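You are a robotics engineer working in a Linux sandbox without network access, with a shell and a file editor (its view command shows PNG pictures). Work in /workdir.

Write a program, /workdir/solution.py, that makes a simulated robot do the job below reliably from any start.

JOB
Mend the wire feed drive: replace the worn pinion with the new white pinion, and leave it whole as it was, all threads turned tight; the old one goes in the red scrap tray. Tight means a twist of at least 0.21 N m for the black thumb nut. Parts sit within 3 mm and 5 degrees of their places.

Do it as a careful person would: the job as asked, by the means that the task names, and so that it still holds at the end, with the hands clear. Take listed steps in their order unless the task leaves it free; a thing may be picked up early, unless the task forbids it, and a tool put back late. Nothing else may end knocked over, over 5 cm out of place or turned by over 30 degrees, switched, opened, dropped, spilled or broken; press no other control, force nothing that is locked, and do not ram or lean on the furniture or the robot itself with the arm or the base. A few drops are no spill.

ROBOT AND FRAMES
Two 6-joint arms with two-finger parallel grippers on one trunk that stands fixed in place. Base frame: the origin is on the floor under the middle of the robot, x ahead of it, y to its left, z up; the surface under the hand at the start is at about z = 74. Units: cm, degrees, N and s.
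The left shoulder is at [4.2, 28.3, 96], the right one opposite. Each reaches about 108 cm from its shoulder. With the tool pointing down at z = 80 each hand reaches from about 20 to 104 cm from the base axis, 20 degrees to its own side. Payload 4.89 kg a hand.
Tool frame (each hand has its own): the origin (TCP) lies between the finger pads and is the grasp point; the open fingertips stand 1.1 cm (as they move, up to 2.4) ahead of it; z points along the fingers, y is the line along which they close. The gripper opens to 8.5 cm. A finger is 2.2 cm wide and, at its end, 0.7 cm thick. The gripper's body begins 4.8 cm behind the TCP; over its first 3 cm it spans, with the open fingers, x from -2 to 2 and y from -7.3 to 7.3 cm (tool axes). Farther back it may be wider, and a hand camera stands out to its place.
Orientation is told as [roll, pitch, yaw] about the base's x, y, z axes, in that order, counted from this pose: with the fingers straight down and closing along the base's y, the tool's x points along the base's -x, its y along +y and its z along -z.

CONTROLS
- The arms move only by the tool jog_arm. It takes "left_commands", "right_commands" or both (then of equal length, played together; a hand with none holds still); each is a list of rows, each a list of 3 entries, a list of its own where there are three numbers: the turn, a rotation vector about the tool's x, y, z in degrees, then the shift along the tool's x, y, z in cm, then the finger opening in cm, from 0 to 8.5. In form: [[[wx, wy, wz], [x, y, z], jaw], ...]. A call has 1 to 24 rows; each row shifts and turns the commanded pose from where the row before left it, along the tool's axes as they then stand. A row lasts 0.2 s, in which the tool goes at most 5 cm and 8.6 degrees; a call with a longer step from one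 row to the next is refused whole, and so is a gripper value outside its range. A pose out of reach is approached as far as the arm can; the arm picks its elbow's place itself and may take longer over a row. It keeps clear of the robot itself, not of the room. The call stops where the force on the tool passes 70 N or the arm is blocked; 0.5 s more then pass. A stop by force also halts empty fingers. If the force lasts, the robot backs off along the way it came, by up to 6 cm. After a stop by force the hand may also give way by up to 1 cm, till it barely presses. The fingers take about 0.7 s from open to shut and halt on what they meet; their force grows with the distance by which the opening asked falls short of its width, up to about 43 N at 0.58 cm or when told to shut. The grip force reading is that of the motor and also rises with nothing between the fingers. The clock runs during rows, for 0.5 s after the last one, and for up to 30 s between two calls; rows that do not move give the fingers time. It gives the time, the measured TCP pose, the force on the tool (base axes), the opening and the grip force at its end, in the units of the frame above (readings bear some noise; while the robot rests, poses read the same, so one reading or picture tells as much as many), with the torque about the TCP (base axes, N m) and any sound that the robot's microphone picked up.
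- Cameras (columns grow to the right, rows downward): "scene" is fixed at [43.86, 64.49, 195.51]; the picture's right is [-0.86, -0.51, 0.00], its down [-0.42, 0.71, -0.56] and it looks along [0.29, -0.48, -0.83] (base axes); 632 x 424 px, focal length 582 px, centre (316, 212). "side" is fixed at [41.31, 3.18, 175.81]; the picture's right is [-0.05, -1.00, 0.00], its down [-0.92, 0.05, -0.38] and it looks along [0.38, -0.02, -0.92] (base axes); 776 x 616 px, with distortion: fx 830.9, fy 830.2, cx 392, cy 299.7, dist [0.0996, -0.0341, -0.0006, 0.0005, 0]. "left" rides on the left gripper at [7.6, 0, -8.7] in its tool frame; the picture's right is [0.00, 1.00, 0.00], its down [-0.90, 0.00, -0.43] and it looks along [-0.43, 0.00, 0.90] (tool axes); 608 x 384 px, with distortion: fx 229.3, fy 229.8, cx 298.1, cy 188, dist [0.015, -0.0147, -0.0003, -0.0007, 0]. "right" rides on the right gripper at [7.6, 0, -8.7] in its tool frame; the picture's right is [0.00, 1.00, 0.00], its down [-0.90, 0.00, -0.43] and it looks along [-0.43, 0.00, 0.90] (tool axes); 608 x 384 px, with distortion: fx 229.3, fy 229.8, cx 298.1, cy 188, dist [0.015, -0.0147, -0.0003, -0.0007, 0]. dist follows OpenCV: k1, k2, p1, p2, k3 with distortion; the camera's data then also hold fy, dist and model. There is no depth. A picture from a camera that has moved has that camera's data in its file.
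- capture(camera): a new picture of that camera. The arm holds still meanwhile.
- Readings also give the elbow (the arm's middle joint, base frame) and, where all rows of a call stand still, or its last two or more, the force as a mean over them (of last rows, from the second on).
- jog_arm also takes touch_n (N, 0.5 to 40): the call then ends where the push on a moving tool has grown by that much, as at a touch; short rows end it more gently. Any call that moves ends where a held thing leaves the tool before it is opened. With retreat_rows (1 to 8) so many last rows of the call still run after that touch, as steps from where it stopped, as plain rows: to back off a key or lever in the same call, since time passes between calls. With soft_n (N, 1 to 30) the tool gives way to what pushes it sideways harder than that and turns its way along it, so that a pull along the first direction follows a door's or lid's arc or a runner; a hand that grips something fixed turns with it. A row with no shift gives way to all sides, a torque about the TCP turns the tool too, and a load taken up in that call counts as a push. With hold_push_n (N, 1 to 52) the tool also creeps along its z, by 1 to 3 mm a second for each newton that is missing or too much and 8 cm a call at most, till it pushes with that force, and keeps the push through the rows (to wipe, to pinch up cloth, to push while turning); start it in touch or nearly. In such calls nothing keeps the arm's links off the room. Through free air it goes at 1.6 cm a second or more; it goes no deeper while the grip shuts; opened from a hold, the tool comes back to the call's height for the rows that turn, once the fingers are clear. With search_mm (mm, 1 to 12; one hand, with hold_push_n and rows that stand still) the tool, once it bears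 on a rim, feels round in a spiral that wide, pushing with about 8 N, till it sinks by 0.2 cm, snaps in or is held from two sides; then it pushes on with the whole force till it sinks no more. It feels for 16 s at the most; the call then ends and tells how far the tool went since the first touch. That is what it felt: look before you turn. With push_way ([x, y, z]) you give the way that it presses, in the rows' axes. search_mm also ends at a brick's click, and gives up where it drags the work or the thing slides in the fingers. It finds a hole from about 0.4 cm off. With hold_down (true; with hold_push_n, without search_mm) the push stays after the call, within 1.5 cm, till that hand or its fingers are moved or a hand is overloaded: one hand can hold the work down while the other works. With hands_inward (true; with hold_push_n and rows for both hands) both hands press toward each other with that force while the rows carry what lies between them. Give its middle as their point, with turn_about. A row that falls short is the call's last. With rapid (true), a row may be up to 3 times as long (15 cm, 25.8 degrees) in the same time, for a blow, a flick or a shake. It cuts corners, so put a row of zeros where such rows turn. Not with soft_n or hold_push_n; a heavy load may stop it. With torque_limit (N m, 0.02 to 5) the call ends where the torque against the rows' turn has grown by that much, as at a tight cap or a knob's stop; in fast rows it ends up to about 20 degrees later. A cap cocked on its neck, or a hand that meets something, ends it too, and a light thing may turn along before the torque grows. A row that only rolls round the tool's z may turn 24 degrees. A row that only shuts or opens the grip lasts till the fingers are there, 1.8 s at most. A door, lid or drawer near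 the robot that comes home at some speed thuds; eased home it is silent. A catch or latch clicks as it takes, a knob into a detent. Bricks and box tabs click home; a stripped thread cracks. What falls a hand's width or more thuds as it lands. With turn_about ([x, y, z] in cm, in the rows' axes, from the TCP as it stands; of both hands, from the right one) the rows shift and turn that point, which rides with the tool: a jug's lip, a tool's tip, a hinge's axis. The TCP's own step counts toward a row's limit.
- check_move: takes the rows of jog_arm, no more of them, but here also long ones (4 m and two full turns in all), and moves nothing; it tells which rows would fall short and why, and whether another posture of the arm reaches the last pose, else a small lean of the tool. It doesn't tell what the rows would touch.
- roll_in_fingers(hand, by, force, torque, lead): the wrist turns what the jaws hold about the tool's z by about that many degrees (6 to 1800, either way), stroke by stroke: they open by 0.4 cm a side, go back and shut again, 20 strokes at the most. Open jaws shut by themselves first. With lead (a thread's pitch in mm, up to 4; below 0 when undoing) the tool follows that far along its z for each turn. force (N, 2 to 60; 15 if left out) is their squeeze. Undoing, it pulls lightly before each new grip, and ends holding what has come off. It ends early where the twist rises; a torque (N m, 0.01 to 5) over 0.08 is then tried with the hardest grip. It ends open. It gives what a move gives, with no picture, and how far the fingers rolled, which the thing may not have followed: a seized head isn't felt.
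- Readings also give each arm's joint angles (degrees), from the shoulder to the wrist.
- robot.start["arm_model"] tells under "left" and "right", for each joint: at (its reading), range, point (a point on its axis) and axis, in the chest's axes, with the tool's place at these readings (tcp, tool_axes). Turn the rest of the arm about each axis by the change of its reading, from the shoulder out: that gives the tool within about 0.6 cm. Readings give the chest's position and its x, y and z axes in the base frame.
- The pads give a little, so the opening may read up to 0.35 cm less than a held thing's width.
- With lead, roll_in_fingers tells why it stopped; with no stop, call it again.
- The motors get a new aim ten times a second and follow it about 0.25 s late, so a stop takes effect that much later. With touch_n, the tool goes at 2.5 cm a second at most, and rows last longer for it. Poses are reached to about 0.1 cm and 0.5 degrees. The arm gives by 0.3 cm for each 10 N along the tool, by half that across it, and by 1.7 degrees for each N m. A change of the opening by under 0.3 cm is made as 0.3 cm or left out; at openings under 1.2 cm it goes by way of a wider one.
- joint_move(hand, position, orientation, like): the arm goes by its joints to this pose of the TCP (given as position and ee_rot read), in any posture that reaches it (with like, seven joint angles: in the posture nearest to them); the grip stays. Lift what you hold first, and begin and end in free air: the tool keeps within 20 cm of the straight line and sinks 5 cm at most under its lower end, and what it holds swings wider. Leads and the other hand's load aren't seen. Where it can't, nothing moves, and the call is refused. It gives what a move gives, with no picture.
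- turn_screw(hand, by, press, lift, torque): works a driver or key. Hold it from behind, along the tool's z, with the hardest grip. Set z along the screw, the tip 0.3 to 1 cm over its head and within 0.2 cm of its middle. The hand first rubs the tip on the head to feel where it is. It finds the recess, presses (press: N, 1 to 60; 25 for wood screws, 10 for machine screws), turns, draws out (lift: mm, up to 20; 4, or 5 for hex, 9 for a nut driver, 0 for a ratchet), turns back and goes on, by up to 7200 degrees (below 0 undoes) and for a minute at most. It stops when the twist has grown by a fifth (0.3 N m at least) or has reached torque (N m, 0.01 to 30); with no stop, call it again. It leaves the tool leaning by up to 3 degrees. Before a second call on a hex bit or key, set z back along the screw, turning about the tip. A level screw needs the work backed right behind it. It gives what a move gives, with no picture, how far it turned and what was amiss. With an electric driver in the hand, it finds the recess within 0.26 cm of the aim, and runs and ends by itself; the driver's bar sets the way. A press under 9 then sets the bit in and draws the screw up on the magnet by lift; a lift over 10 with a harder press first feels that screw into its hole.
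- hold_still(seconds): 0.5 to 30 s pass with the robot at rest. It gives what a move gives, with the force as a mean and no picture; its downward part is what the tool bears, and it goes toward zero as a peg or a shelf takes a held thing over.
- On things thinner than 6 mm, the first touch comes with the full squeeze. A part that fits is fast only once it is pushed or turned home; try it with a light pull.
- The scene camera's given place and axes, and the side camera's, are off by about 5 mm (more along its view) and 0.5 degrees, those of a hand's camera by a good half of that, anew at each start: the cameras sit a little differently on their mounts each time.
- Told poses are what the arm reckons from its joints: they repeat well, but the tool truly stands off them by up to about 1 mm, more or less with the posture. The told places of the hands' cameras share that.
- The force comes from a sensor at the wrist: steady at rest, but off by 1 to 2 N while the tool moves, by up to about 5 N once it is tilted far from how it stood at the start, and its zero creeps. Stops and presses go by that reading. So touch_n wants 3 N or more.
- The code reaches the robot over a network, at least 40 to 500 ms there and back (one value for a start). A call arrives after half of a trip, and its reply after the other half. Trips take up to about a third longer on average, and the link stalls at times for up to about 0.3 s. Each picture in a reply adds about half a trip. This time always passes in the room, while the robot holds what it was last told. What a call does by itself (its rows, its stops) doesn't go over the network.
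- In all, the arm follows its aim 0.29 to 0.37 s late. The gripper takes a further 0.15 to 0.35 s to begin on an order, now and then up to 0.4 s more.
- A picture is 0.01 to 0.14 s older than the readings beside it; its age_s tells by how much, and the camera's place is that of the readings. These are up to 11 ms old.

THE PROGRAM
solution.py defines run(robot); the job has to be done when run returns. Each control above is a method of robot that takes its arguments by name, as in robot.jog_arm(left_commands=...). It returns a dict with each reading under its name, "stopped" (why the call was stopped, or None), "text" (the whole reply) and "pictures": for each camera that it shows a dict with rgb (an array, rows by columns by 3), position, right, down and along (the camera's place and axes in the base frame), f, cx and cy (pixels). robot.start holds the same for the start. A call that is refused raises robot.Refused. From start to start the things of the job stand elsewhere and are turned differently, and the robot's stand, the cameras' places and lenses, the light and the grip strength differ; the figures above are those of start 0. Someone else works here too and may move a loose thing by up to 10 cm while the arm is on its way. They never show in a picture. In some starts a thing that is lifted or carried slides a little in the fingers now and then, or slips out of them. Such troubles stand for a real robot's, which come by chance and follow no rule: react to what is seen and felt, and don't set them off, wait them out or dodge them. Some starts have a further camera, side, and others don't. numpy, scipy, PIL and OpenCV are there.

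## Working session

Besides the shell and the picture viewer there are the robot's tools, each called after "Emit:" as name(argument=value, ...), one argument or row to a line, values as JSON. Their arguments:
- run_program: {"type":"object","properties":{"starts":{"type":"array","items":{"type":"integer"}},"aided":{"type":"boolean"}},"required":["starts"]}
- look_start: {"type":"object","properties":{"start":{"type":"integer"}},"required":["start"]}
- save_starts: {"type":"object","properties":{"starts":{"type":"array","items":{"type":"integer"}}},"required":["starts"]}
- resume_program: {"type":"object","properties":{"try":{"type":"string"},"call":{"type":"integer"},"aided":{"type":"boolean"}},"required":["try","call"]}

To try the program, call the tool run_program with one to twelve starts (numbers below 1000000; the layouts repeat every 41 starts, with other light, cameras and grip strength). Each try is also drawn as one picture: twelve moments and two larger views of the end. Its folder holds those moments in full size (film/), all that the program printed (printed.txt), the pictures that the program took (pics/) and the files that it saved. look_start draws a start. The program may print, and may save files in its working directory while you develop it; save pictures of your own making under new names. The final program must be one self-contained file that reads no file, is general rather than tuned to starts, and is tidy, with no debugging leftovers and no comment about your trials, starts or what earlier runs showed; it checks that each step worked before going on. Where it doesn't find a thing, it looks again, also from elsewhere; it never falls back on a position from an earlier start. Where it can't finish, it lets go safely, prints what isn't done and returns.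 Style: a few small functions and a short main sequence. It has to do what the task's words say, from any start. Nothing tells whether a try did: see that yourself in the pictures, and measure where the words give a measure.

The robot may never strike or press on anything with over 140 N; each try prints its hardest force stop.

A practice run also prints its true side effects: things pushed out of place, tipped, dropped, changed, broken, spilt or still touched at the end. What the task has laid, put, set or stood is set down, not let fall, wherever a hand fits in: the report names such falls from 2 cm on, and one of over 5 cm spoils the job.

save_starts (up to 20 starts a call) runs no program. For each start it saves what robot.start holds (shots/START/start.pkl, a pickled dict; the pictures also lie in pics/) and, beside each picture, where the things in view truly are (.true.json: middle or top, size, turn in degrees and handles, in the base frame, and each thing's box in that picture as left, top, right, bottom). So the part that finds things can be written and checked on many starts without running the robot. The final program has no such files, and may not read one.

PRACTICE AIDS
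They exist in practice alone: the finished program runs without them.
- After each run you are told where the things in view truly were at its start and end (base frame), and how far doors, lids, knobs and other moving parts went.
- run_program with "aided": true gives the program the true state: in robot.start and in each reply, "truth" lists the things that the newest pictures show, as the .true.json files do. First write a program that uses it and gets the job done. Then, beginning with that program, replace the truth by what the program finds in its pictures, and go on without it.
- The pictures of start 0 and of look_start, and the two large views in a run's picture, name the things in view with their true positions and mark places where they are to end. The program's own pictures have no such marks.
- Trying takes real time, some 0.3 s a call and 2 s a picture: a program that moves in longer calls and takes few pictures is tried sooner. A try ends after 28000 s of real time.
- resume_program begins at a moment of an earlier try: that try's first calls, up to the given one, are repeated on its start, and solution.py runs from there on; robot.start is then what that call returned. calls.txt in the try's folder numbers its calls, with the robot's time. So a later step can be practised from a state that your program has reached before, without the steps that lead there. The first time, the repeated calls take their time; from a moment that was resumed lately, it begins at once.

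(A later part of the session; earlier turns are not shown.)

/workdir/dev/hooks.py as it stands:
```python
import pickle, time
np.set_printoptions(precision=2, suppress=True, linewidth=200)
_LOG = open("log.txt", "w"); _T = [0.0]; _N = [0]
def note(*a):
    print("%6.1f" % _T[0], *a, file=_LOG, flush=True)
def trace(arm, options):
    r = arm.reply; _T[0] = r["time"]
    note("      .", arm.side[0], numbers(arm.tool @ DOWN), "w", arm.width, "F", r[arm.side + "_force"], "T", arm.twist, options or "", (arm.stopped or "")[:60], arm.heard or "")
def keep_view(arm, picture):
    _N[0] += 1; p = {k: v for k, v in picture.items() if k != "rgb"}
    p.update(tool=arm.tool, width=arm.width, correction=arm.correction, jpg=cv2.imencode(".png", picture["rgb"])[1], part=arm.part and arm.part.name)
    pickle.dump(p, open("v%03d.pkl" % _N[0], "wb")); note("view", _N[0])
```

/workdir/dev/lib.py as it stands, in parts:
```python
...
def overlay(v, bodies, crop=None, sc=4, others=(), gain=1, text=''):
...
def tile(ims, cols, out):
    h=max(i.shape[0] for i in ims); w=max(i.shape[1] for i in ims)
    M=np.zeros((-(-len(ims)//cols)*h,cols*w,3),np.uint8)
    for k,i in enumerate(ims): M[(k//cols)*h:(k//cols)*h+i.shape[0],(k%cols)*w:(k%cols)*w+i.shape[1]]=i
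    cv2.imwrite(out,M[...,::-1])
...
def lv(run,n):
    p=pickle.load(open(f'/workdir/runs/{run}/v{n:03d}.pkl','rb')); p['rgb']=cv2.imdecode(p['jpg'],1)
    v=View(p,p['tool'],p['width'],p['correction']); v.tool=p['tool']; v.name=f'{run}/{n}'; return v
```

View /workdir/v/a.png

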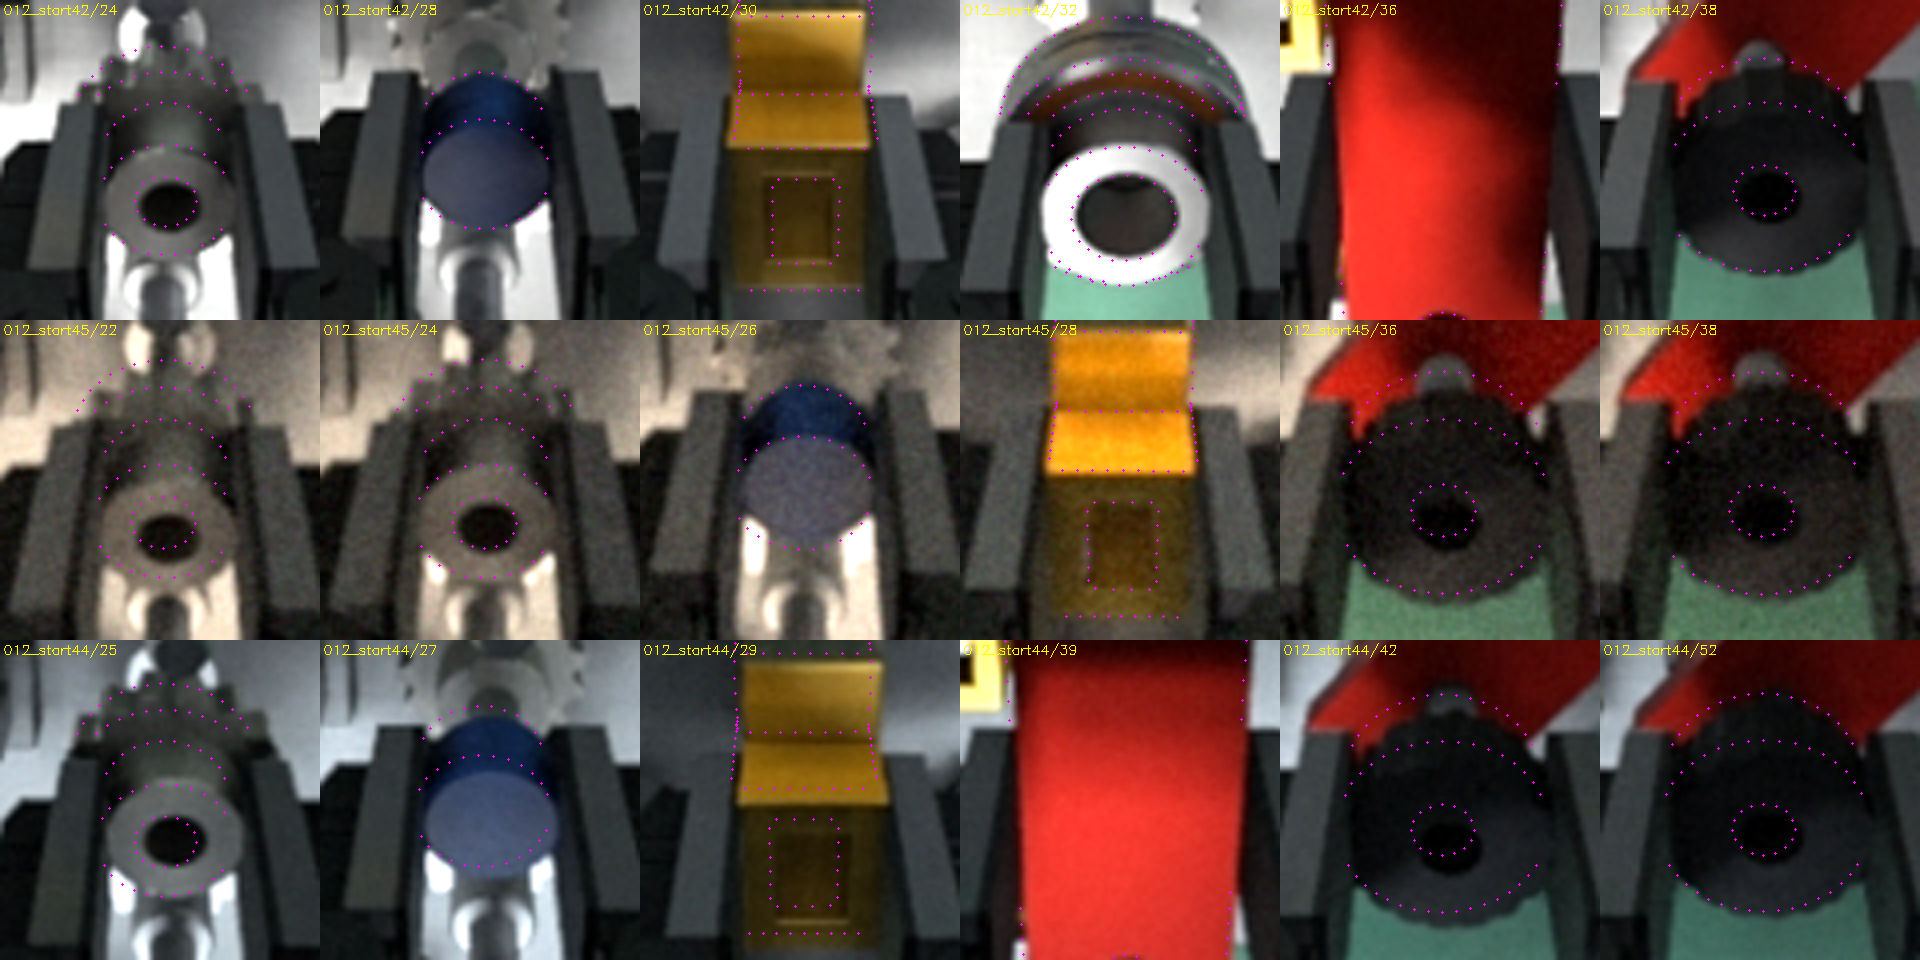

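```bash
cd /workdir && awk '$1>440 && $1<494' runs/012_start45/log.txt | cut -c1-150;  awk '$1>623 && $1<682' runs/012_start45/log.txt | cut -c1-150; cat > dev/t6.py <<'EOF'
from lib import *
ims=[]
for run,n in (('012_start43',13),('012_start43',30),('012_start44',41),('012_start44',43),('012_start42',12),('012_start45',21)):
    v=lv(run,n); ims.append(overlay(v,[],(150,20,470,260),2,gain=1.3,text=v.name))
tile(ims,3,'v/a.png')
EOF
python dev/t6.py
```

```text
 443.5       . l [ 63.8   -0.08 101.41   0.2   -0.1   -0.2 ] w 8.53 F [0.0, 0.0, 1.0] T 0.03   
 443.5 view 20
 443.5   guess white pinion [ 72.16  22.42  73.97   0.     0.   -76.54] 138 0.78 74 0.75 False
 443.5   guess white pinion [ 58.53  -4.21  73.97   0.     0.   -20.09] 9 0.86 5 0.0 True
 443.5   guess white pinion [56.84  8.11 73.97  0.    0.   40.4 ] 0 0 0 0.0 True
 446.6       . l [72.11 22.39 91.46 -0.1   0.1   0.1 ] w 8.53 F [-0.2, -0.8, 0.3] T 0.03   
 446.6 view 21
 446.6   guess white pinion [ 72.33  22.31  73.97   0.     0.   -76.54] 147 0.63 56 0.82 False
 446.6   guess white pinion [71.94 -0.05 81.07  0.    0.    0.36] 76 0.22 -2 0.0 False
 446.6   guess white pinion [72.36 22.33 73.97  0.    0.   83.1 ] 146 0.6 52 0.83 False
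 446.6   guess white pinion [58.57 -4.4  73.97  0.    0.   71.27] 0 0 0 0.0 True
 446.6   guess white pinion [75.12  6.49 80.97  0.    0.   -0.5 ] 78 0.23 -1 0.07 False
 446.6   guess white pinion [73.85 -1.38 80.97  0.    0.   18.29] 49 0.32 3 0.0 False
 446.6 found white pinion [  0.62  22.36   0.     0.     0.   -76.9 ]
 451.6       . l [72.37 22.29 79.23  0.1  -0.1  85.3 ] w 2.81 F [0.0, -0.7, 0.4] T 0.02   
 453.8       . l [72.25 22.25 77.24 -0.1   0.2  85.6 ] w 2.81 F [0.3, -0.2, 1.0] T 0.03 {'touch_n': 8}  
 455.4       . l [72.25 22.25 77.24 -0.1   0.2  85.6 ] w 1.87 F [0.3, -0.1, 1.2] T 0.02   
 459.1       . l [71.92 -0.04 87.67 -0.2  -0.1  90.2 ] w 1.87 F [-0.1, -0.5, 0.4] T 0.02   
 459.1 view 22
 459.1 in hand white pinion [-0.01 -0.01  0.38  0.    0.    0.  ] 0.5 72
 459.1 TROUBLE the white pinion has slid in the fingers [ 0.07  0.01 13.7  -0.2  -0.1  89.84]
 462.9       . l [72.23 22.28 78.83  0.3   0.   85.8 ] w 1.87 F [0.5, -0.6, 0.8] T 0.02   
 465.2       . l [72.22 22.31 77.23 -0.2   0.1  85.5 ] w 1.87 F [0.7, -0.3, 2.0] T 0.05 {'touch_n': 4} stopped in row 8 (left hand): the force on the 
 465.2 set down white pinion height -0.06
 466.6       . l [72.21 22.3  77.23 -0.2   0.1  85.5 ] w 2.77 F [0.4, -0.2, 0.5] T 0.04   
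 468.3       . l [72.2  22.3  79.62 -0.2   0.1  85.5 ] w 2.77 F [0.0, -0.4, 0.4] T 0.03   
 469.7       . l [72.2  22.3  79.62 -0.2   0.1  85.5 ] w 3.74 F [0.1, -0.2, 0.7] T 0.02   
 471.7       . l [72.27 22.33 91.4  -0.2   0.1  85.5 ] w 3.74 F [0.7, 0.1, 0.7] T 0.03   
 471.7 == put_on ['white pinion']
 475.4       . l [72.34 22.23 91.52 -0.1   0.1   0.  ] w 8.53 F [-0.3, 0.5, 0.4] T 0.01   
 475.4 view 23
 475.4   guess white pinion [ 72.12  22.36  73.97   0.     0.   -76.54] 145 0.6 50 0.77 False
 475.4   guess white pinion [71.98 -0.05 81.07  0.    0.    0.36] 72 0.22 -2 0.0 False
 475.4   guess white pinion [ 77.14 -10.57  73.97   0.     0.    17.85] 0 0 0 0.0 False
 475.4   guess white pinion [72.12 22.41 73.97  0.    0.   82.23] 145 0.57 47 0.78 False
 475.4   guess white pinion [58.61 -4.56 73.97  0.    0.   -7.25] 0 0 0 0.0 False
 475.4   guess white pinion [74.99  6.56 80.97  0.    0.    0.62] 74 0.23 -2 0.06 False
 475.4   guess white pinion [73.81 -1.42 80.97  0.    0.   17.85] 49 0.33 4 0.0 False
 475.4 found white pinion [  0.41  22.41   0.     0.     0.   -76.9 ]
 480.3       . l [72.18 22.42 79.33  0.1   0.   85.3 ] w 2.84 F [-0.3, -0.1, 0.8] T 0.04   
 482.6       . l [72.1  22.37 77.31  0.1   0.   85.3 ] w 2.84 F [-0.4, -0.7, 1.0] T 0.02 {'touch_n': 8}  
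 484.0       . l [72.09 22.37 77.31  0.1   0.   85.3 ] w 1.87 F [-0.4, -0.8, 1.3] T 0.03   
 487.6       . l [71.87 -0.11 87.61 -0.2  -0.2  90.5 ] w 1.87 F [0.6, 0.2, 0.8] T 0.04   
 487.6 view 24
 487.6 in hand white pinion [-0.   -0.02  0.09 -0.    0.   -0.  ] 0.6 76
 489.5       . l [71.83 -0.03 87.68  0.2   0.   90.5 ] w 1.87 F [-0.1, -0.2, 0.7] T 0.01   
 493.1       . l [71.92 -0.09 84.4  -0.1   0.2  90.5 ] w 1.87 F [0.3, -0.5, 2.3] T 0.02 {'touch_n': 8} stopped in row 14 (left hand): the force on the
 493.1 insert white pinion (0, 0) height 0.01 None
 625.2       . l [50.86 -2.2  91.36 -0.2  -0.5  -0.1 ] w 8.53 F [0.3, 0.1, 0.1] T 0.03   
 625.2 view 35
 625.2   guess left thumb nut [50.67 -2.25 73.97  0.    0.    0.36] 92 0.73 44 0.92 False
 625.2   guess left thumb nut [71.47  3.16 85.37  0.    0.    0.36] 58 0.3 3 0.88 False
 625.2   guess left thumb nut [ 54.62   1.76  73.97   0.     0.   -87.07] 93 0.82 53 0.57 True
 625.2   guess left thumb nut [ 50.67  -2.25  73.97   0.     0.   -89.47] 92 0.73 44 0.91 False
 625.2 found left thumb nut [-21.19  -2.06  -0.     0.     0.   -89.84]
 628.0       . l [50.58 -2.16 78.92 -0.    0.2   0.5 ] w 3.85 F [-0.6, -0.1, 1.2] T 0.03   
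 630.4       . l [50.66 -2.3  76.59 -0.    0.2   0.5 ] w 3.85 F [0.0, 0.1, 0.3] T 0.03 {'touch_n': 8}  
 632.0       . l [50.64 -2.3  76.58  0.1   0.    0.5 ] w 2.66 F [-0.7, 0.1, 1.0] T 0.03   
 637.7       . l [ 71.87   3.16  89.91  -0.3    0.   129.9 ] w 2.66 F [-0.6, -0.2, 0.6] T 0.05   
 638.9       . l [ 71.83   3.15  89.8   -0.3    0.   129.9 ] w 2.66 F [-0.9, -0.7, 1.0] T 0.04   
 638.9 view 36
 638.9 in hand left thumb nut [0.   0.   0.39 0.   0.   0.  ] 0.42 67
 638.9 TROUBLE the left thumb nut has slid in the fingers [  0.     3.2   15.83  -0.3    0.   129.54]
 644.8       . l [50.89 -2.28 78.22  0.    0.3   0.8 ] w 2.66 F [-0.8, 0.1, 1.8] T 0.05   
 645.8       . l [50.88 -2.27 78.21  0.    0.3   0.9 ] w 2.66 F [-0.4, 0.1, 1.4] T 0.04   
 648.2       . l [50.87 -2.22 76.56  0.    0.2   0.4 ] w 2.66 F [0.3, -0.4, 2.1] T 0.05 {'touch_n': 4} stopped in row 9 (left hand): the force on the 
 648.2 set down left thumb nut height -0.03
 649.7       . l [50.87 -2.22 76.57  0.    0.3   0.4 ] w 3.74 F [-0.2, -0.1, 1.0] T 0.06   
 651.3       . l [50.85 -2.2  78.66  0.    0.3   0.4 ] w 3.74 F [-0.2, -0.4, 0.5] T 0.01   
 652.7       . l [50.85 -2.19 78.66 -0.4   0.    0.4 ] w 4.75 F [-0.8, 0.1, 0.7] T 0.01   
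 654.9       . l [50.84 -2.22 91.43 -0.4   0.    0.4 ] w 4.75 F [0.1, 0.1, 0.1] T 0.0   
 654.9 == put_on ['left thumb nut']
 656.6       . l [50.84 -2.24 91.43  0.3  -0.2  -0.2 ] w 8.53 F [-0.4, 0.1, -0.1] T 0.0   
 656.6 view 37
 656.6   guess left thumb nut [ 50.86  -2.28  73.97   0.     0.   -89.64] 92 0.7 41 0.92 False
 656.6   guess left thumb nut [71.5   3.08 85.37  0.    0.    0.36] 52 0.37 6 0.84 False
 656.6   guess left thumb nut [ 54.63   1.82  73.97   0.     0.   -87.31] 92 0.77 48 0.61 True
 656.6   guess left thumb nut [ 50.87  -2.28  73.97   0.     0.   -89.76] 92 0.7 41 0.92 False
 656.6 found left thumb nut [-21.    -2.09   0.     0.     0.   -90.  ]
 659.4       . l [50.84 -2.2  78.92 -0.    0.2   0.3 ] w 3.82 F [-0.6, -0.8, 0.7] T 0.04   
 661.8       . l [50.83 -2.34 76.7  -0.    0.2   0.3 ] w 3.82 F [-0.6, 0.0, 1.1] T 0.04 {'touch_n': 8}  
 663.2       . l [50.83 -2.34 76.69 -0.    0.2   0.3 ] w 2.63 F [-0.6, 0.0, 0.8] T 0.03   
 668.9       . l [ 71.78   3.22  89.92  -0.2    0.2  130.  ] w 2.63 F [-0.8, -0.1, 0.5] T 0.04   
 670.1       . l [ 71.77   3.21  89.81  -0.1    0.2  130.  ] w 2.63 F [-0.4, -0.1, 0.7] T 0.03   
 670.1 view 38
 670.1 in hand left thumb nut [-0.01  0.    0.11 -0.    0.    0.  ] 0.52 61
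 672.0       . l [ 71.8    3.11  89.81  -0.1    0.2  130.  ] w 2.63 F [-1.1, 0.0, 0.7] T 0.04   
 673.8       . l [ 72.     3.11  88.98  -0.1    0.2  130.  ] w 2.63 F [2.4, -0.8, 0.4] T 0.02 {'touch_n': 8} stopped in row 6 (left hand): the force o
 673.8 insert left thumb nut (0, 0) height 0.99 None
 675.4       . l [ 71.83   3.11  90.     0.2   -0.3  130.  ] w 2.63 F [-0.6, -0.1, 0.5] T 0.02   
 677.0       . l [ 71.96   3.08  89.78  -0.2    0.3  130.  ] w 2.63 F [-0.2, -0.1, -0.1] T 0.02   
 678.9       . l [ 72.03   3.07  88.82  -0.5    0.3  130.  ] w 2.63 F [3.1, 1.4, 1.3] T 0.04 {'touch_n': 8} stopped in row 6 (left hand): the force on
 678.9 insert left thumb nut (0.16, 0) height 0.83 None
```

View /workdir/v/a.png

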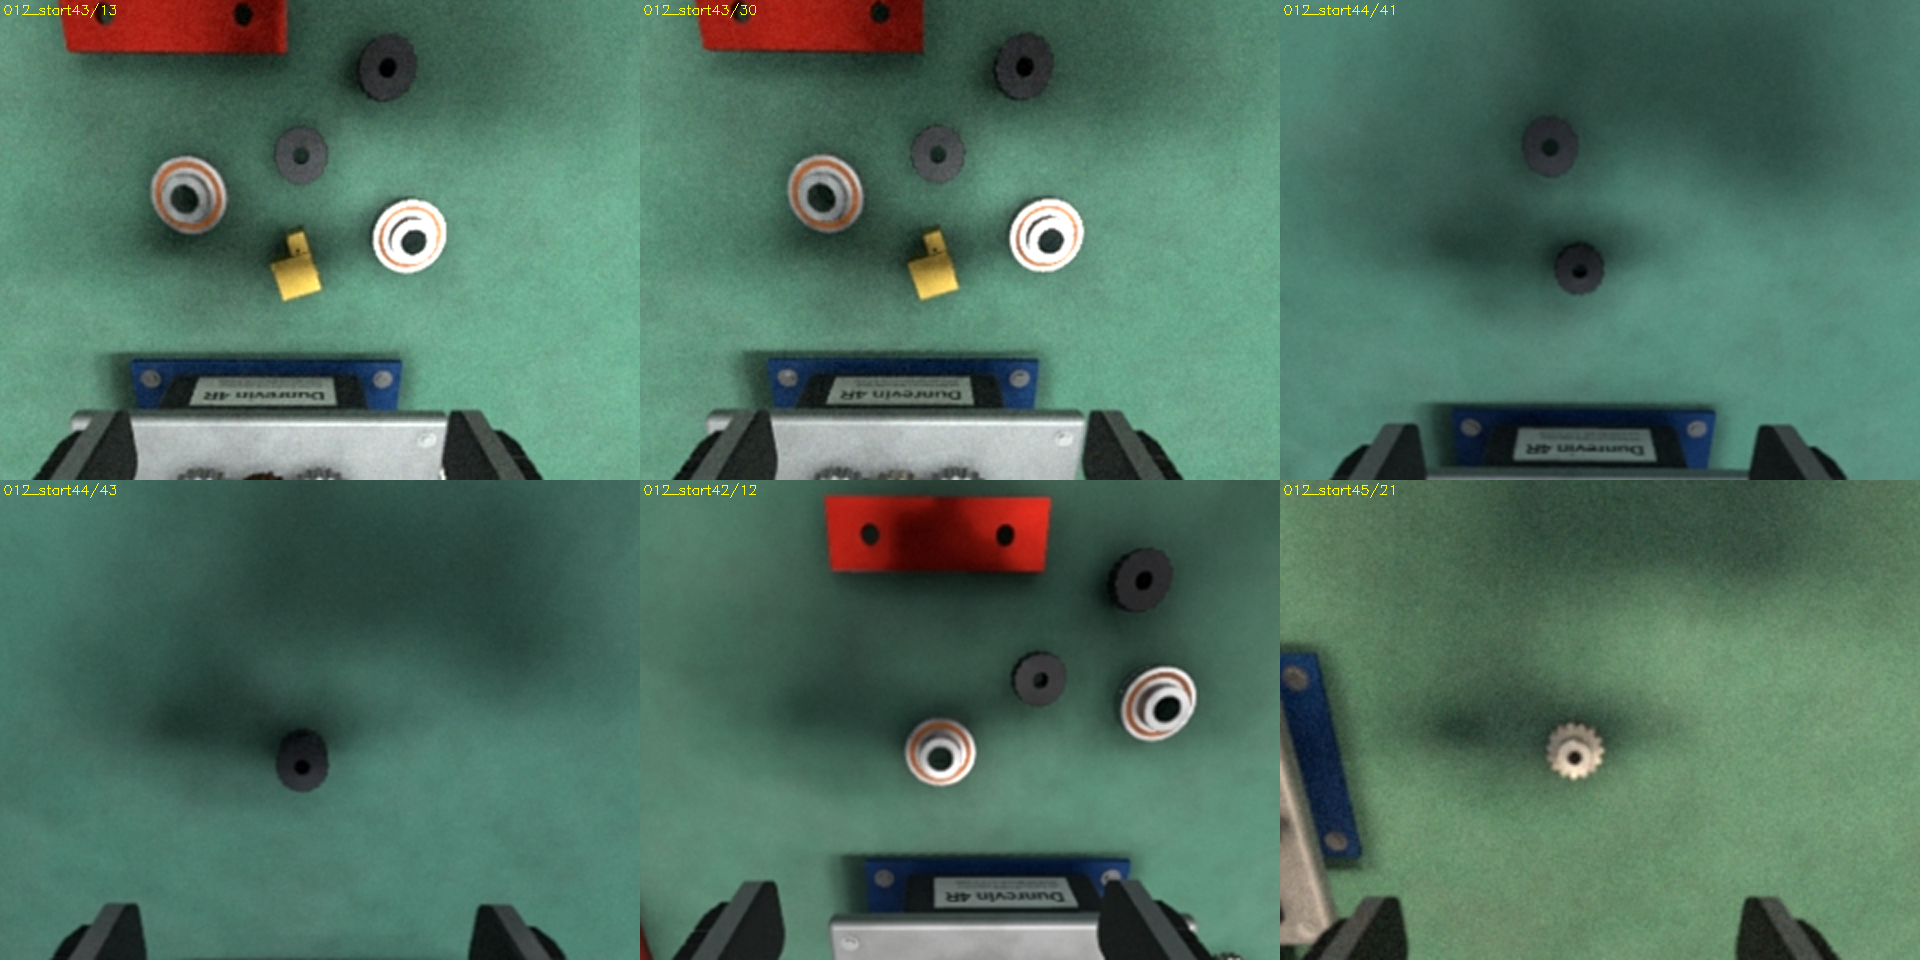

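```bash
cd /workdir && ls && cat build.sh && cat src/0_head.py src/a_eye.py
```

```text
__pycache__
build.sh
dev
pics
runs
shots
solution.py
src
start0
v
#!/bin/sh
# build.sh dev|final
cd /workdir
if [ "$1" = final ]; then cat src/[0a-z]_*.py | grep -v '#DEV$' > solution.py
else cat src/0_*.py dev/hooks.py src/[a-z]_*.py $2 > solution.py; fi
python -m py_compile solution.py && wc -l solution.py
"""Mends the wire feed drive: strips it, scraps the worn pinion and builds it up with the white one.

Units are cm, degrees and N. Poses are 4 x 4 matrices, in the base frame unless told otherwise.
Things are found by their colour and then placed exactly by fitting their edges to a hand's picture.
"""
from dataclasses import dataclass, replace
from itertools import product

import cv2
import numpy as np
from numpy.linalg import inv, norm
from scipy.spatial.transform import Rotation

# ------------------------------------------------------------------ geometry

DOWN = np.diag([-1.0, 1.0, -1.0, 1.0])


def pose(x=0.0, y=0.0, z=0.0, roll=0.0, pitch=0.0, yaw=0.0):
    T = np.eye(4)
    T[:3, :3] = Rotation.from_euler("xyz", [roll, pitch, yaw], degrees=True).as_matrix()
    T[:3, 3] = x, y, z
    return T


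def numbers(T):
    """The six numbers that pose() takes."""
    return np.r_[T[:3, 3], Rotation.from_matrix(T[:3, :3]).as_euler("xyz", degrees=True)]


def apply(T, points):
    return np.asarray(points, float) @ T[:3, :3].T + T[:3, 3]


def apart(A, B):
    """The level distance between two poses."""
    return norm(A[:2, 3] - B[:2, 3])


def disc(r, z0, z1, x=0.0, y=0.0):
    """A shape is a list of upright discs and boxes; those without height are mere markings."""
    return True, np.array([x, y, (z0 + z1) / 2]), np.array([r, r, (z1 - z0) / 2])


def box(half_x, half_y, z0, z1, x=0.0, y=0.0):
    return False, np.array([x, y, (z0 + z1) / 2]), np.array([half_x, half_y, (z1 - z0) / 2])


def solids(shape):
    return [piece for piece in shape if piece[2][2] > 0]


def entry(shape, origin, rays, margin):
    """Where each ray first enters the shape, in ray lengths (inf: never)."""
    first = np.full(len(rays), np.inf)
    rays = np.where(np.abs(rays) < 1e-9, 1e-9, rays)
    for is_round, centre, half in solids(shape):
        start, half = origin - centre, half + margin
        ends = np.stack([(-half - start) / rays, (half - start) / rays])
        near, far = ends.min(0).max(1), ends.max(0).min(1)
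        if is_round:
            a, b = (rays[:, :2] ** 2).sum(1), rays[:, :2] @ start[:2]
            root = b * b - a * (start[:2] @ start[:2] - half[0] ** 2)
            chord = np.sqrt(np.maximum(root, 0))
            near = np.maximum(near, (-b - chord) / a)
            far = np.where(root > 0, np.minimum(far, (chord - b) / a), -1)
        first = np.where((near < far) & (near > 0), np.minimum(first, near), first)
    return first


def edges(shape, eye=(99, 0, 0)):
    """Points on the shape's edges and outlines, with their tangents, for an eye in its frame."""
    points, tangents, lines = [], [], []
    for is_round, centre, half in shape:
        up = half * [0, 0, 1]
        faces = [centre - up, centre + up] if half[2] else [centre]
        if is_round:
            a = np.linspace(0, 2 * np.pi, int(np.clip(half[0] * 32, 16, 64)), endpoint=False)
            points += [face + half[0] * np.c_[np.cos(a), np.sin(a), 0 * a] for face in faces]
            tangents += [np.c_[-np.sin(a), np.cos(a), 0 * a]] * len(faces)
            x, y, _ = eye - centre
            a = np.arctan2(y, x) + np.array([-1, 1]) * np.arccos(half[0] / max(half[0], np.hypot(x, y)))
            corners = half[0] * np.c_[np.cos(a), np.sin(a), 0 * a]
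        else:
            corners = half * [[1, 1, 0], [1, -1, 0], [-1, -1, 0], [-1, 1, 0]]
            lines += [(face + corners[k], face + corners[k - 1]) for face in faces for k in range(4)]
        lines += [(faces[0] + corner, faces[1] + corner) for corner in corners if half[2]]
    for a, b in lines:
        n = int(np.clip(norm(b - a) / 0.2, 2, 30))
        points.append(a + np.linspace(0.1, 0.9, n)[:, None] * (b - a))
        tangents.append(np.tile((b - a) / norm(b - a), (n, 1)))
    return np.vstack(points), np.vstack(tangents)


def distance(shape, points):
    """How near the points come to the shape; below zero inside it."""
    nearest = np.inf
    for is_round, centre, half in solids(shape):
        out = np.abs(points - centre)
        out = np.c_[norm(out[:, :2], axis=1), out[:, 2]] - half[1:] if is_round else out - half
        nearest = min(nearest, (norm(np.maximum(out, 0), axis=1) + np.minimum(out.max(1), 0)).min())
    return nearest


def gap(body, others):
    """The least gap between a body and the others. A body is a pair of shape and pose."""
    return min(distance(shape, apply(inv(T) @ U, edges(solids(other))[0]))
               for each in others for (shape, T), (other, U) in ((body, each), (each, body)))


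def gripper(opening):
    """The fingers, the palm and the camera in the tool's frame, a little oversize."""
    tip = np.sqrt(5.715 ** 2 - (opening / 2 - 0.48) ** 2) - 3.35
    shape = [box(3.8, 3.8, -16, -6.6), box(2.2, 3.0, -12, -6.6, x=7.6)]
    for side in (-1, 1):
        shape += [box(1.15, 0.42, tip - 3.8, tip, y=side * (opening / 2 + 0.33)),
                  box(0.9, 0.5, tip - 4, tip - 0.7, y=side * (opening / 2 + 1.0)),
                  box(1.8, 1.0, -8, tip - 3.7, y=side * (opening / 2 + 1.05)),
                  box(1.6, 2.1, -8, tip - 4.7, y=side * (opening / 2 + 2.8))]
    return shape


# -------------------------------------------------------------------- seeing

MAT = np.array([64.0, 100.0, 84.0])


def colour_masks(rgb):
    """Which pixels show which colour, with the light's cast taken out by way of the green mat."""
    rgb = cv2.GaussianBlur(rgb, (0, 0), 0.9) + 1
    hue, sat, _ = cv2.split(cv2.cvtColor(rgb, cv2.COLOR_RGB2HSV))
    green = rgb[(np.abs(hue - 145) < 45) & (sat > 0.18)]
    if len(green) > 2000:
        rgb = (rgb * MAT / MAT[1] / np.median(green / green[:, 1:2], axis=0)).astype(np.float32)
    hue, sat, value = cv2.split(cv2.cvtColor(rgb, cv2.COLOR_RGB2HSV))

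    def tinted(middle, span, least):
        return (np.abs((hue - middle + 180) % 360 - 180) < span) & (sat > least)

    mat = tinted(154, 24, 0.22)
    lit = mat & (value > 30)
    light = cv2.blur(np.where(lit, value, 0.01 * np.median(value)), (61, 61)) / cv2.blur(np.where(lit, 1, 0.01), (61, 61))
    brown = tinted(23, 14, 0.3)
    return {"mat": mat, "red": tinted(-2, 14, 0.5), "brass": tinted(62, 29, 0.4), "brown": brown,
            "blue": tinted(222, 20, 0.35), "steel": (sat < 0.2) | brown,
            "black": ~mat & (sat < 0.35) & (value < 0.95 * light), "white": (sat < 0.2) & (value > 1.1 * light)}


class View:
    """One picture of a hand's camera, with the hand that stands in it."""

    def __init__(self, picture, tool, opening, correction):
        self.rgb = picture["rgb"].astype(np.float32)
        self.size = np.array(self.rgb.shape[1::-1])
        self.colours = colour_masks(self.rgb)
        self.lens = np.array([[picture["f"], 0, picture["cx"]],
                              [0, picture.get("fy", picture["f"]), picture["cy"]], [0, 0, 1]])
        self.distortion = np.array(picture.get("dist", np.zeros(5)), float)
        told = np.eye(4)
        told[:3] = np.c_[picture["right"], picture["down"], picture["along"], picture["position"]]
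        self.correction, self.camera = correction, told @ correction
        self.eye = self.camera[:3, 3]
        self.hand = (gripper(opening), tool)

    def project(self, points):
        seen = apply(inv(self.camera), points)
        x, y = (seen[:, :2] / np.maximum(seen[:, 2:], 1e-3)).T
        k1, k2, p1, p2, k3 = self.distortion
        r2 = np.minimum(x * x + y * y, 3.0)
        k = 1 + r2 * (k1 + r2 * (k2 + r2 * k3))
        x, y = x * k + 2 * p1 * x * y + p2 * (r2 + 2 * x * x), y * k + p1 * (r2 + 2 * y * y) + 2 * p2 * x * y
        return np.c_[x, y, np.ones(len(x))] @ self.lens[:2].T

    def rays(self, pixels):
        flat = cv2.undistortPoints(np.asarray(pixels, float).reshape(-1, 1, 2), self.lens, self.distortion)[:, 0]
        return np.c_[flat, np.ones(len(flat))] @ self.camera[:3, :3].T

    def depth(self, bodies, rays, margin=0.0):
        """Where the rays first meet one of the bodies."""
        return np.min([entry(shape, apply(inv(T), self.eye), rays @ T[:3, :3], margin) for shape, T in bodies], axis=0)

    def shows(self, points, bodies):
        """Which of the points lie in the picture, hidden neither by the hand nor by the bodies."""
        pixels = self.project(points)
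        inside = ((pixels > 6) & (pixels < self.size - 6)).all(1)
        return inside & (self.depth([self.hand, *bodies], points - self.eye, -0.02) > 0.999)

    def sample(self, image, points):
        at = self.project(points).astype(np.float32)
        return cv2.remap(image.astype(np.float32), at[:, :1], at[:, 1:], cv2.INTER_LINEAR)[:, 0]

    def patches(self, colour, z, bridge=0.3):
        """The patches of a colour as rectangles at height z: (pose with y along its length, length, width)."""
        size = max(1, int(bridge * self.lens[0, 0] / (self.eye[2] - z))) | 1
        mask = cv2.morphologyEx(self.colours[colour].astype(np.uint8), cv2.MORPH_OPEN, np.ones((3, 3)))
        mask = cv2.morphologyEx(mask, cv2.MORPH_CLOSE, cv2.getStructuringElement(cv2.MORPH_ELLIPSE, (size, size)))
        for outline in cv2.findContours(mask, cv2.RETR_CCOMP, cv2.CHAIN_APPROX_NONE)[0]:
            rays = self.rays(outline)
            if cv2.contourArea(outline, True) < -20 and rays[:, 2].max() < -0.2:
                flat = self.eye[:2] + rays[:, :2] * (z - self.eye[2]) / rays[:, 2:]
                (x, y), sides, angle = cv2.minAreaRect(flat.astype(np.float32))
                yield pose(x, y, z, yaw=angle - 90 * (sides[0] > sides[1])), max(sides), min(sides)

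    def match(self, shape, T, others, reach):
        """The shape's visible edge points, where the picture has them (pixels, normals) and how clearly (0 to 1)."""
        points, tangents = edges(shape, apply(inv(T), self.eye))
        pixels = self.project(apply(T, points))
        along = self.project(apply(T, points + 0.01 * tangents)) - pixels
        keep = self.shows(apply(T, points), [(shape, T), *others]) & (norm(along, axis=1) > 0.01)
        points, pixels, along = points[keep], pixels[keep], along[keep]
        normals = along[:, ::-1] * [1, -1] / norm(along, axis=1)[:, None]
        if not keep.any():
            return points, pixels, normals, np.zeros(0)
        offsets = np.arange(-reach - 1, reach + 1.01, 0.5)
        at = (pixels[:, None] + offsets[:, None] * normals[:, None]).astype(np.float32)
        colour = cv2.remap(self.rgb, at[..., 0], at[..., 1], cv2.INTER_CUBIC, borderMode=cv2.BORDER_REPLICATE)
        step = norm(colour[:, 2:] - colour[:, :-2], axis=2)
        peak = (step[:, 1:-1] >= step[:, :-2]) & (step[:, 1:-1] > step[:, 2:])
        best = (peak * np.sqrt(step[:, 1:-1]) * np.exp(-(offsets[2:-2] / (1.2 * reach)) ** 2)).argmax(1)
        rows = np.arange(len(best))
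        a, b, c = (step[rows, best + k] for k in range(3))
        offset = offsets[2 + best] + 0.25 * np.clip((a - c) / (a - 2 * b + c - 1e-6), -1, 1)
        clarity = peak[rows, best] * b / np.sqrt(colour[rows, best + 2].mean(1).clip(0) + 15) / 2
        return points, pixels + offset[:, None] * normals, normals, np.minimum(clarity, 1) ** 2


def fit(views, shape, start, spread, reaches, others=()):
    """Fits a shape's edges to the views; gives its pose, the camera's correction and how much of it was found.

    spread tells how far off the start may be: six numbers for the pose (own frame), then six for the camera.
    reaches tells, round by round, how many pixels far an edge is looked for.
    """
    spread = np.r_[spread, np.zeros(12 - len(spread))]
    free, x = np.flatnonzero(spread), np.zeros(12)

    def placed(view, x):
        return view.camera @ inv(view.camera @ pose(*x[6:])) @ start @ pose(*x[:6])

    for reach in reaches:
        normal, pull = np.diag(spread[free] ** -2.0), -x[free] / spread[free] ** 2
        found = []
        for view in views:
            points, pixels, normals, clarity = view.match(shape, placed(view, x), others, reach)

            def misses(x):
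                return ((pixels - view.project(apply(placed(view, x), points))) * normals).sum(1)

            miss = misses(x)
            slopes = np.array([(miss - misses(x + 1e-4 * np.eye(12)[k])) / 1e-4 for k in free])
            weight = clarity / (1 + (miss / (0.35 * reach)) ** 2) / reach ** 2
            normal, pull = normal + (slopes * weight) @ slopes.T, pull + slopes @ (weight * miss)
            found += list(clarity * np.exp(-(miss / 1.2) ** 2))
        x[free] += np.linalg.solve(normal, pull)
    return start @ pose(*x[:6]), pose(*x[6:]), np.array(found)
```

```bash
cd /workdir && cat src/b_things.py src/c_arm.py
```

```text
# ---------------------------------------------------------------- the things

# The drive's frame lies on the table under the pinion's shaft, with x toward the motor.
FRAME = [box(6.73, 9.7, 0, 7.07, x=2.17)] + [
    piece for s in (-1, 1) for piece in (
        disc(1.51, 7.8, 9.11, 6.72, 3.81 * s), box(0.83, 0.83, 7, 9.39, 2.07, 8.14 * s),
        disc(0.49, 7.09, 7.09, -3.61, 8.83 * s), disc(0.49, 7.09, 7.09, 8.03, 8.83 * s))]
FITTINGS = [disc(0.33, 7, 9.9), box(1.1, 1.0, 7, 8, x=3.45), box(0.55, 0.32, 8, 9.9, x=3.45),
            box(4.2, 2.7, 0, 6, x=13)] + [
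    piece for s in (-1, 1) for piece in (
        disc(1.7, 7, 7.85, y=3.2 * s), disc(0.62, 7, 10.3, y=3.2 * s), disc(0.36, 7, 12.8, y=3.2 * s))]
CARD = [box(2, 40, 0, 28, x=22)]
TRAY = [box(5, 7, 0, 3)]
TABLE = 74.0
PLATE_TOP, BAR_TOP, TRAY_FLOOR = 7.0, 11.4, 0.4
CLEAR = 13.8        # over the table: above all of the drive
TRAVEL = 17.5       # over the table: the tool's height as it travels and looks


@dataclass(eq=False)
class Part:
    """A loose part. Its frame lies in its underside, on the axis of its bore."""
    name: str
    colour: str
    shape: list
    seat: np.ndarray            # its place in the drive's frame
    travel: float               # how far it slides on its post
    grip: np.ndarray            # the tool's pose in its frame
    width: float                # between the fingers
    opening: float              # of the fingers as they come
    turns: tuple = tuple(range(0, 360, 30))     # about its axis, that leave it as it is
    pose: np.ndarray = None     # where it was last known to be
    seated: bool = True
    parking: np.ndarray = None

    @property
    def body(self):
        return self.shape, self.pose

    @property
    def height(self):
        return max(centre[2] + half[2] for _, centre, half in self.shape)


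def make_parts():
    """The drive's parts in the order in which they come off, and the new pinion."""
    nut = Part("thumb nut", "black", [disc(1.38, 0.42, 1.57), disc(0.9, 0, 0.42), disc(0.41, 1.57, 1.57)],
               pose(z=BAR_TOP), 1.3, pose(z=2.62) @ DOWN, 2.7, 3.8)
    bar = Part("bearing bar", "red", [box(1.5, 5.2, 0, 1), disc(0.46, 1, 1, y=-3.2), disc(0.46, 1, 1, y=3.2)],
               pose(z=10.4), 2.6, pose(z=2.52, yaw=90) @ DOWN, 3.0, 4.5, (0, 180))
    roller = Part("feed roller", "steel", [disc(1.96, 0, 1.42), disc(1.16, 1.42, 2.43), disc(0.72, 2.43, 2.43),
                                           disc(1.45, 1.42, 1.42), disc(1.73, 1.42, 1.42)],
                  pose(z=7.9), 4.9, pose(z=3.88, yaw=90) @ DOWN, 2.28, 3.6)
    guide = Part("wire guide", "brass", [box(1.14, 0.9, 0, 2.33), box(0.59, 0.89, 0, 1.0, x=-1.73),
                                         box(0.68, 0.43, 2.33, 2.33)],
                 pose(3.45, 0, 8.0), 2.3, pose(z=3.0) @ DOWN, 1.82, 3.0, (0,))
    cap = Part("cap", "blue", [disc(0.91, 0, 1.23)], pose(z=9.0), 1.2, pose(z=2.52, yaw=90) @ DOWN, 1.88, 2.8)
    worn = Part("worn pinion", "brown", [disc(1.42, 0, 0.8), disc(0.92, 0.8, 1.9), disc(0.42, 1.9, 1.9)],
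                pose(z=7.1), 2.8, pose(z=3.32, yaw=90) @ DOWN, 1.85, 2.8, tuple(range(0, 360, 24)))

    def pair(part):
        return [replace(part, name=f"{side} {part.name}", seat=pose(y=y) @ part.seat)
                for side, y in (("right", -3.2), ("left", 3.2))]

    return [*pair(nut), bar, *pair(roller), guide, cap, worn], replace(worn, name="white pinion", colour="white", seated=False)


class Bench:
    """What is known of the table: the drive's pose, the tray's and the parts'."""

    def __init__(self, parts):
        self.parts, self.drive, self.tray = parts, None, None

    @property
    def table(self):
        return TABLE if self.drive is None else self.drive[2, 3]

    def bodies(self, but=None):
        return [(FRAME + FITTINGS, self.drive)] + [p.body for p in self.parts if p is not but and p.pose is not None]

    def obstacles(self, but):
        tray = [] if self.tray is None else [(TRAY, self.tray)]
        return self.bodies(but) + tray + [(CARD, self.drive)]

    def over_drive(self, T, margin=0.0):
        return distance(FRAME[:1], apply(inv(self.drive), [T[:3, 3]]) * [1, 1, 0]) <= margin


def whole_drive(parts):
    """The shape that the assembled drive shows from above."""
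    shown = [p for p in parts if p.colour in ("black", "red", "brass")]
    return FRAME + [(is_round, apply(p.seat, centre), half) for p in shown for is_round, centre, half in p.shape]


# ------------------------------------------------------------------- the arm

class Trouble(Exception):
    """A step went wrong; a fresh look and another try may mend it."""


def hand_pose(x, y, z, yaw=0.0, pitch=0.0):
    return pose(x, y, z, 0, pitch, yaw) @ DOWN


def raised(T, z):
    """The pose, brought to height z."""
    return pose(z=z - T[2, 3]) @ T


class Arm:
    def __init__(self, robot, side):
        self.robot, self.side = robot, side
        self.correction = np.eye(4)     # from the camera's told place to its true one
        self.part = self.hold = None    # what the fingers carry, and its pose in the tool's frame
        self.read(robot.start)
        self.jaw = min(self.width, 8.5)

    def read(self, reply):
        self.tool = pose(*reply[f"{self.side}_position"], *reply[f"{self.side}_ee_rot"]) @ DOWN
        self.yaw = reply[f"{self.side}_ee_rot"][2]
        self.width = reply[f"{self.side}_grip_width"]
        self.twist = reply[f"{self.side}_wrist_torque"][2]
        self.stopped, self.heard = reply.get("stopped"), reply.get("heard")
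        self.reply = reply  #DEV

    def play(self, steps, **options):
        """Plays steps, each a pose in the tool's frame. Tells whether they were stopped."""
        rows = [[Rotation.from_matrix(step[:3, :3]).as_rotvec(degrees=True).tolist(), step[:3, 3].tolist(), float(self.jaw)]
                for step in steps]
        for first in range(0, len(rows), 24):
            self.read(self.robot.jog_arm(**{f"{self.side}_commands": rows[first:first + 24]}, **options))
            trace(self, options)  #DEV
            if self.part and (self.width < self.part.width - 0.8 or "left the tool" in (self.stopped or "")):
                part, self.part = self.part, None
                part.pose = self.tool @ self.hold
                raise Trouble(f"the {part.name} slipped from the fingers")
            if self.stopped:
                return True
        return False

    def steps(self, goals, length, ease=(1.0,)):
        way = [numbers(self.tool @ DOWN)]
        for goal in goals:
            goal = numbers(goal @ DOWN)
            count = max(norm((goal - way[-1])[:3]) / length, norm((goal - way[-1])[3:]) / 8, 1)
            way += list(np.linspace(way[-1], goal, int(np.ceil(count)) + 1)[1:])
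        way[-1:] = [way[-2] + share * (way[-1] - way[-2]) for share in ease]
        return [inv(pose(*a) @ DOWN) @ pose(*b) @ DOWN for a, b in zip(way, way[1:])]

    def move(self, *goals):
        """Goes through free air, by way of the given poses."""
        stopped = self.play(self.steps(goals, 4.0, ease=(0.55, 0.85, 1.0, 1.0)))
        if stopped or norm((self.tool - goals[-1])[:3, 3]) > 0.6:
            raise Trouble(f"the {self.side} hand did not get to {goals[-1][:3, 3].round()}")

    def feel(self, goal, force):
        """Goes slowly toward a pose until it meets that force. Tells whether it did."""
        return self.play(self.steps([goal], 0.3), touch_n=force)

    def spin(self, degrees, lead=0.0, per_row=24.0, **options):
        """Rolls clockwise as seen from above, sinking by lead cm a turn. Gives the degrees rolled."""
        rows, before = int(np.ceil(abs(degrees) / per_row)), self.yaw
        self.play([pose(z=lead * degrees / 360 / rows, yaw=degrees / rows)] * rows, **options)
        return before - self.yaw

    def grip(self, opening):
        self.jaw = opening
        if opening:
            self.part = None
        self.play([np.eye(4)])

    def travel(self, goal, z):
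        """Rises to height z, goes over the goal and sinks to it."""
        z = max(z, goal[2, 3])
        rise = [raised(self.tool, z)] if self.tool[2, 3] < z - 0.3 else []
        self.move(*rise, *([raised(goal, z)] if goal[2, 3] < z else []), goal)

    def look(self):
        picture = self.robot.capture(camera=self.side)["pictures"][self.side]
        keep_view(self, picture)  #DEV
        return View(picture, self.tool, self.width, self.correction)

    def look_from(self, goal, z):
        self.jaw = 8.5
        self.travel(goal, z)
        return self.look()
```

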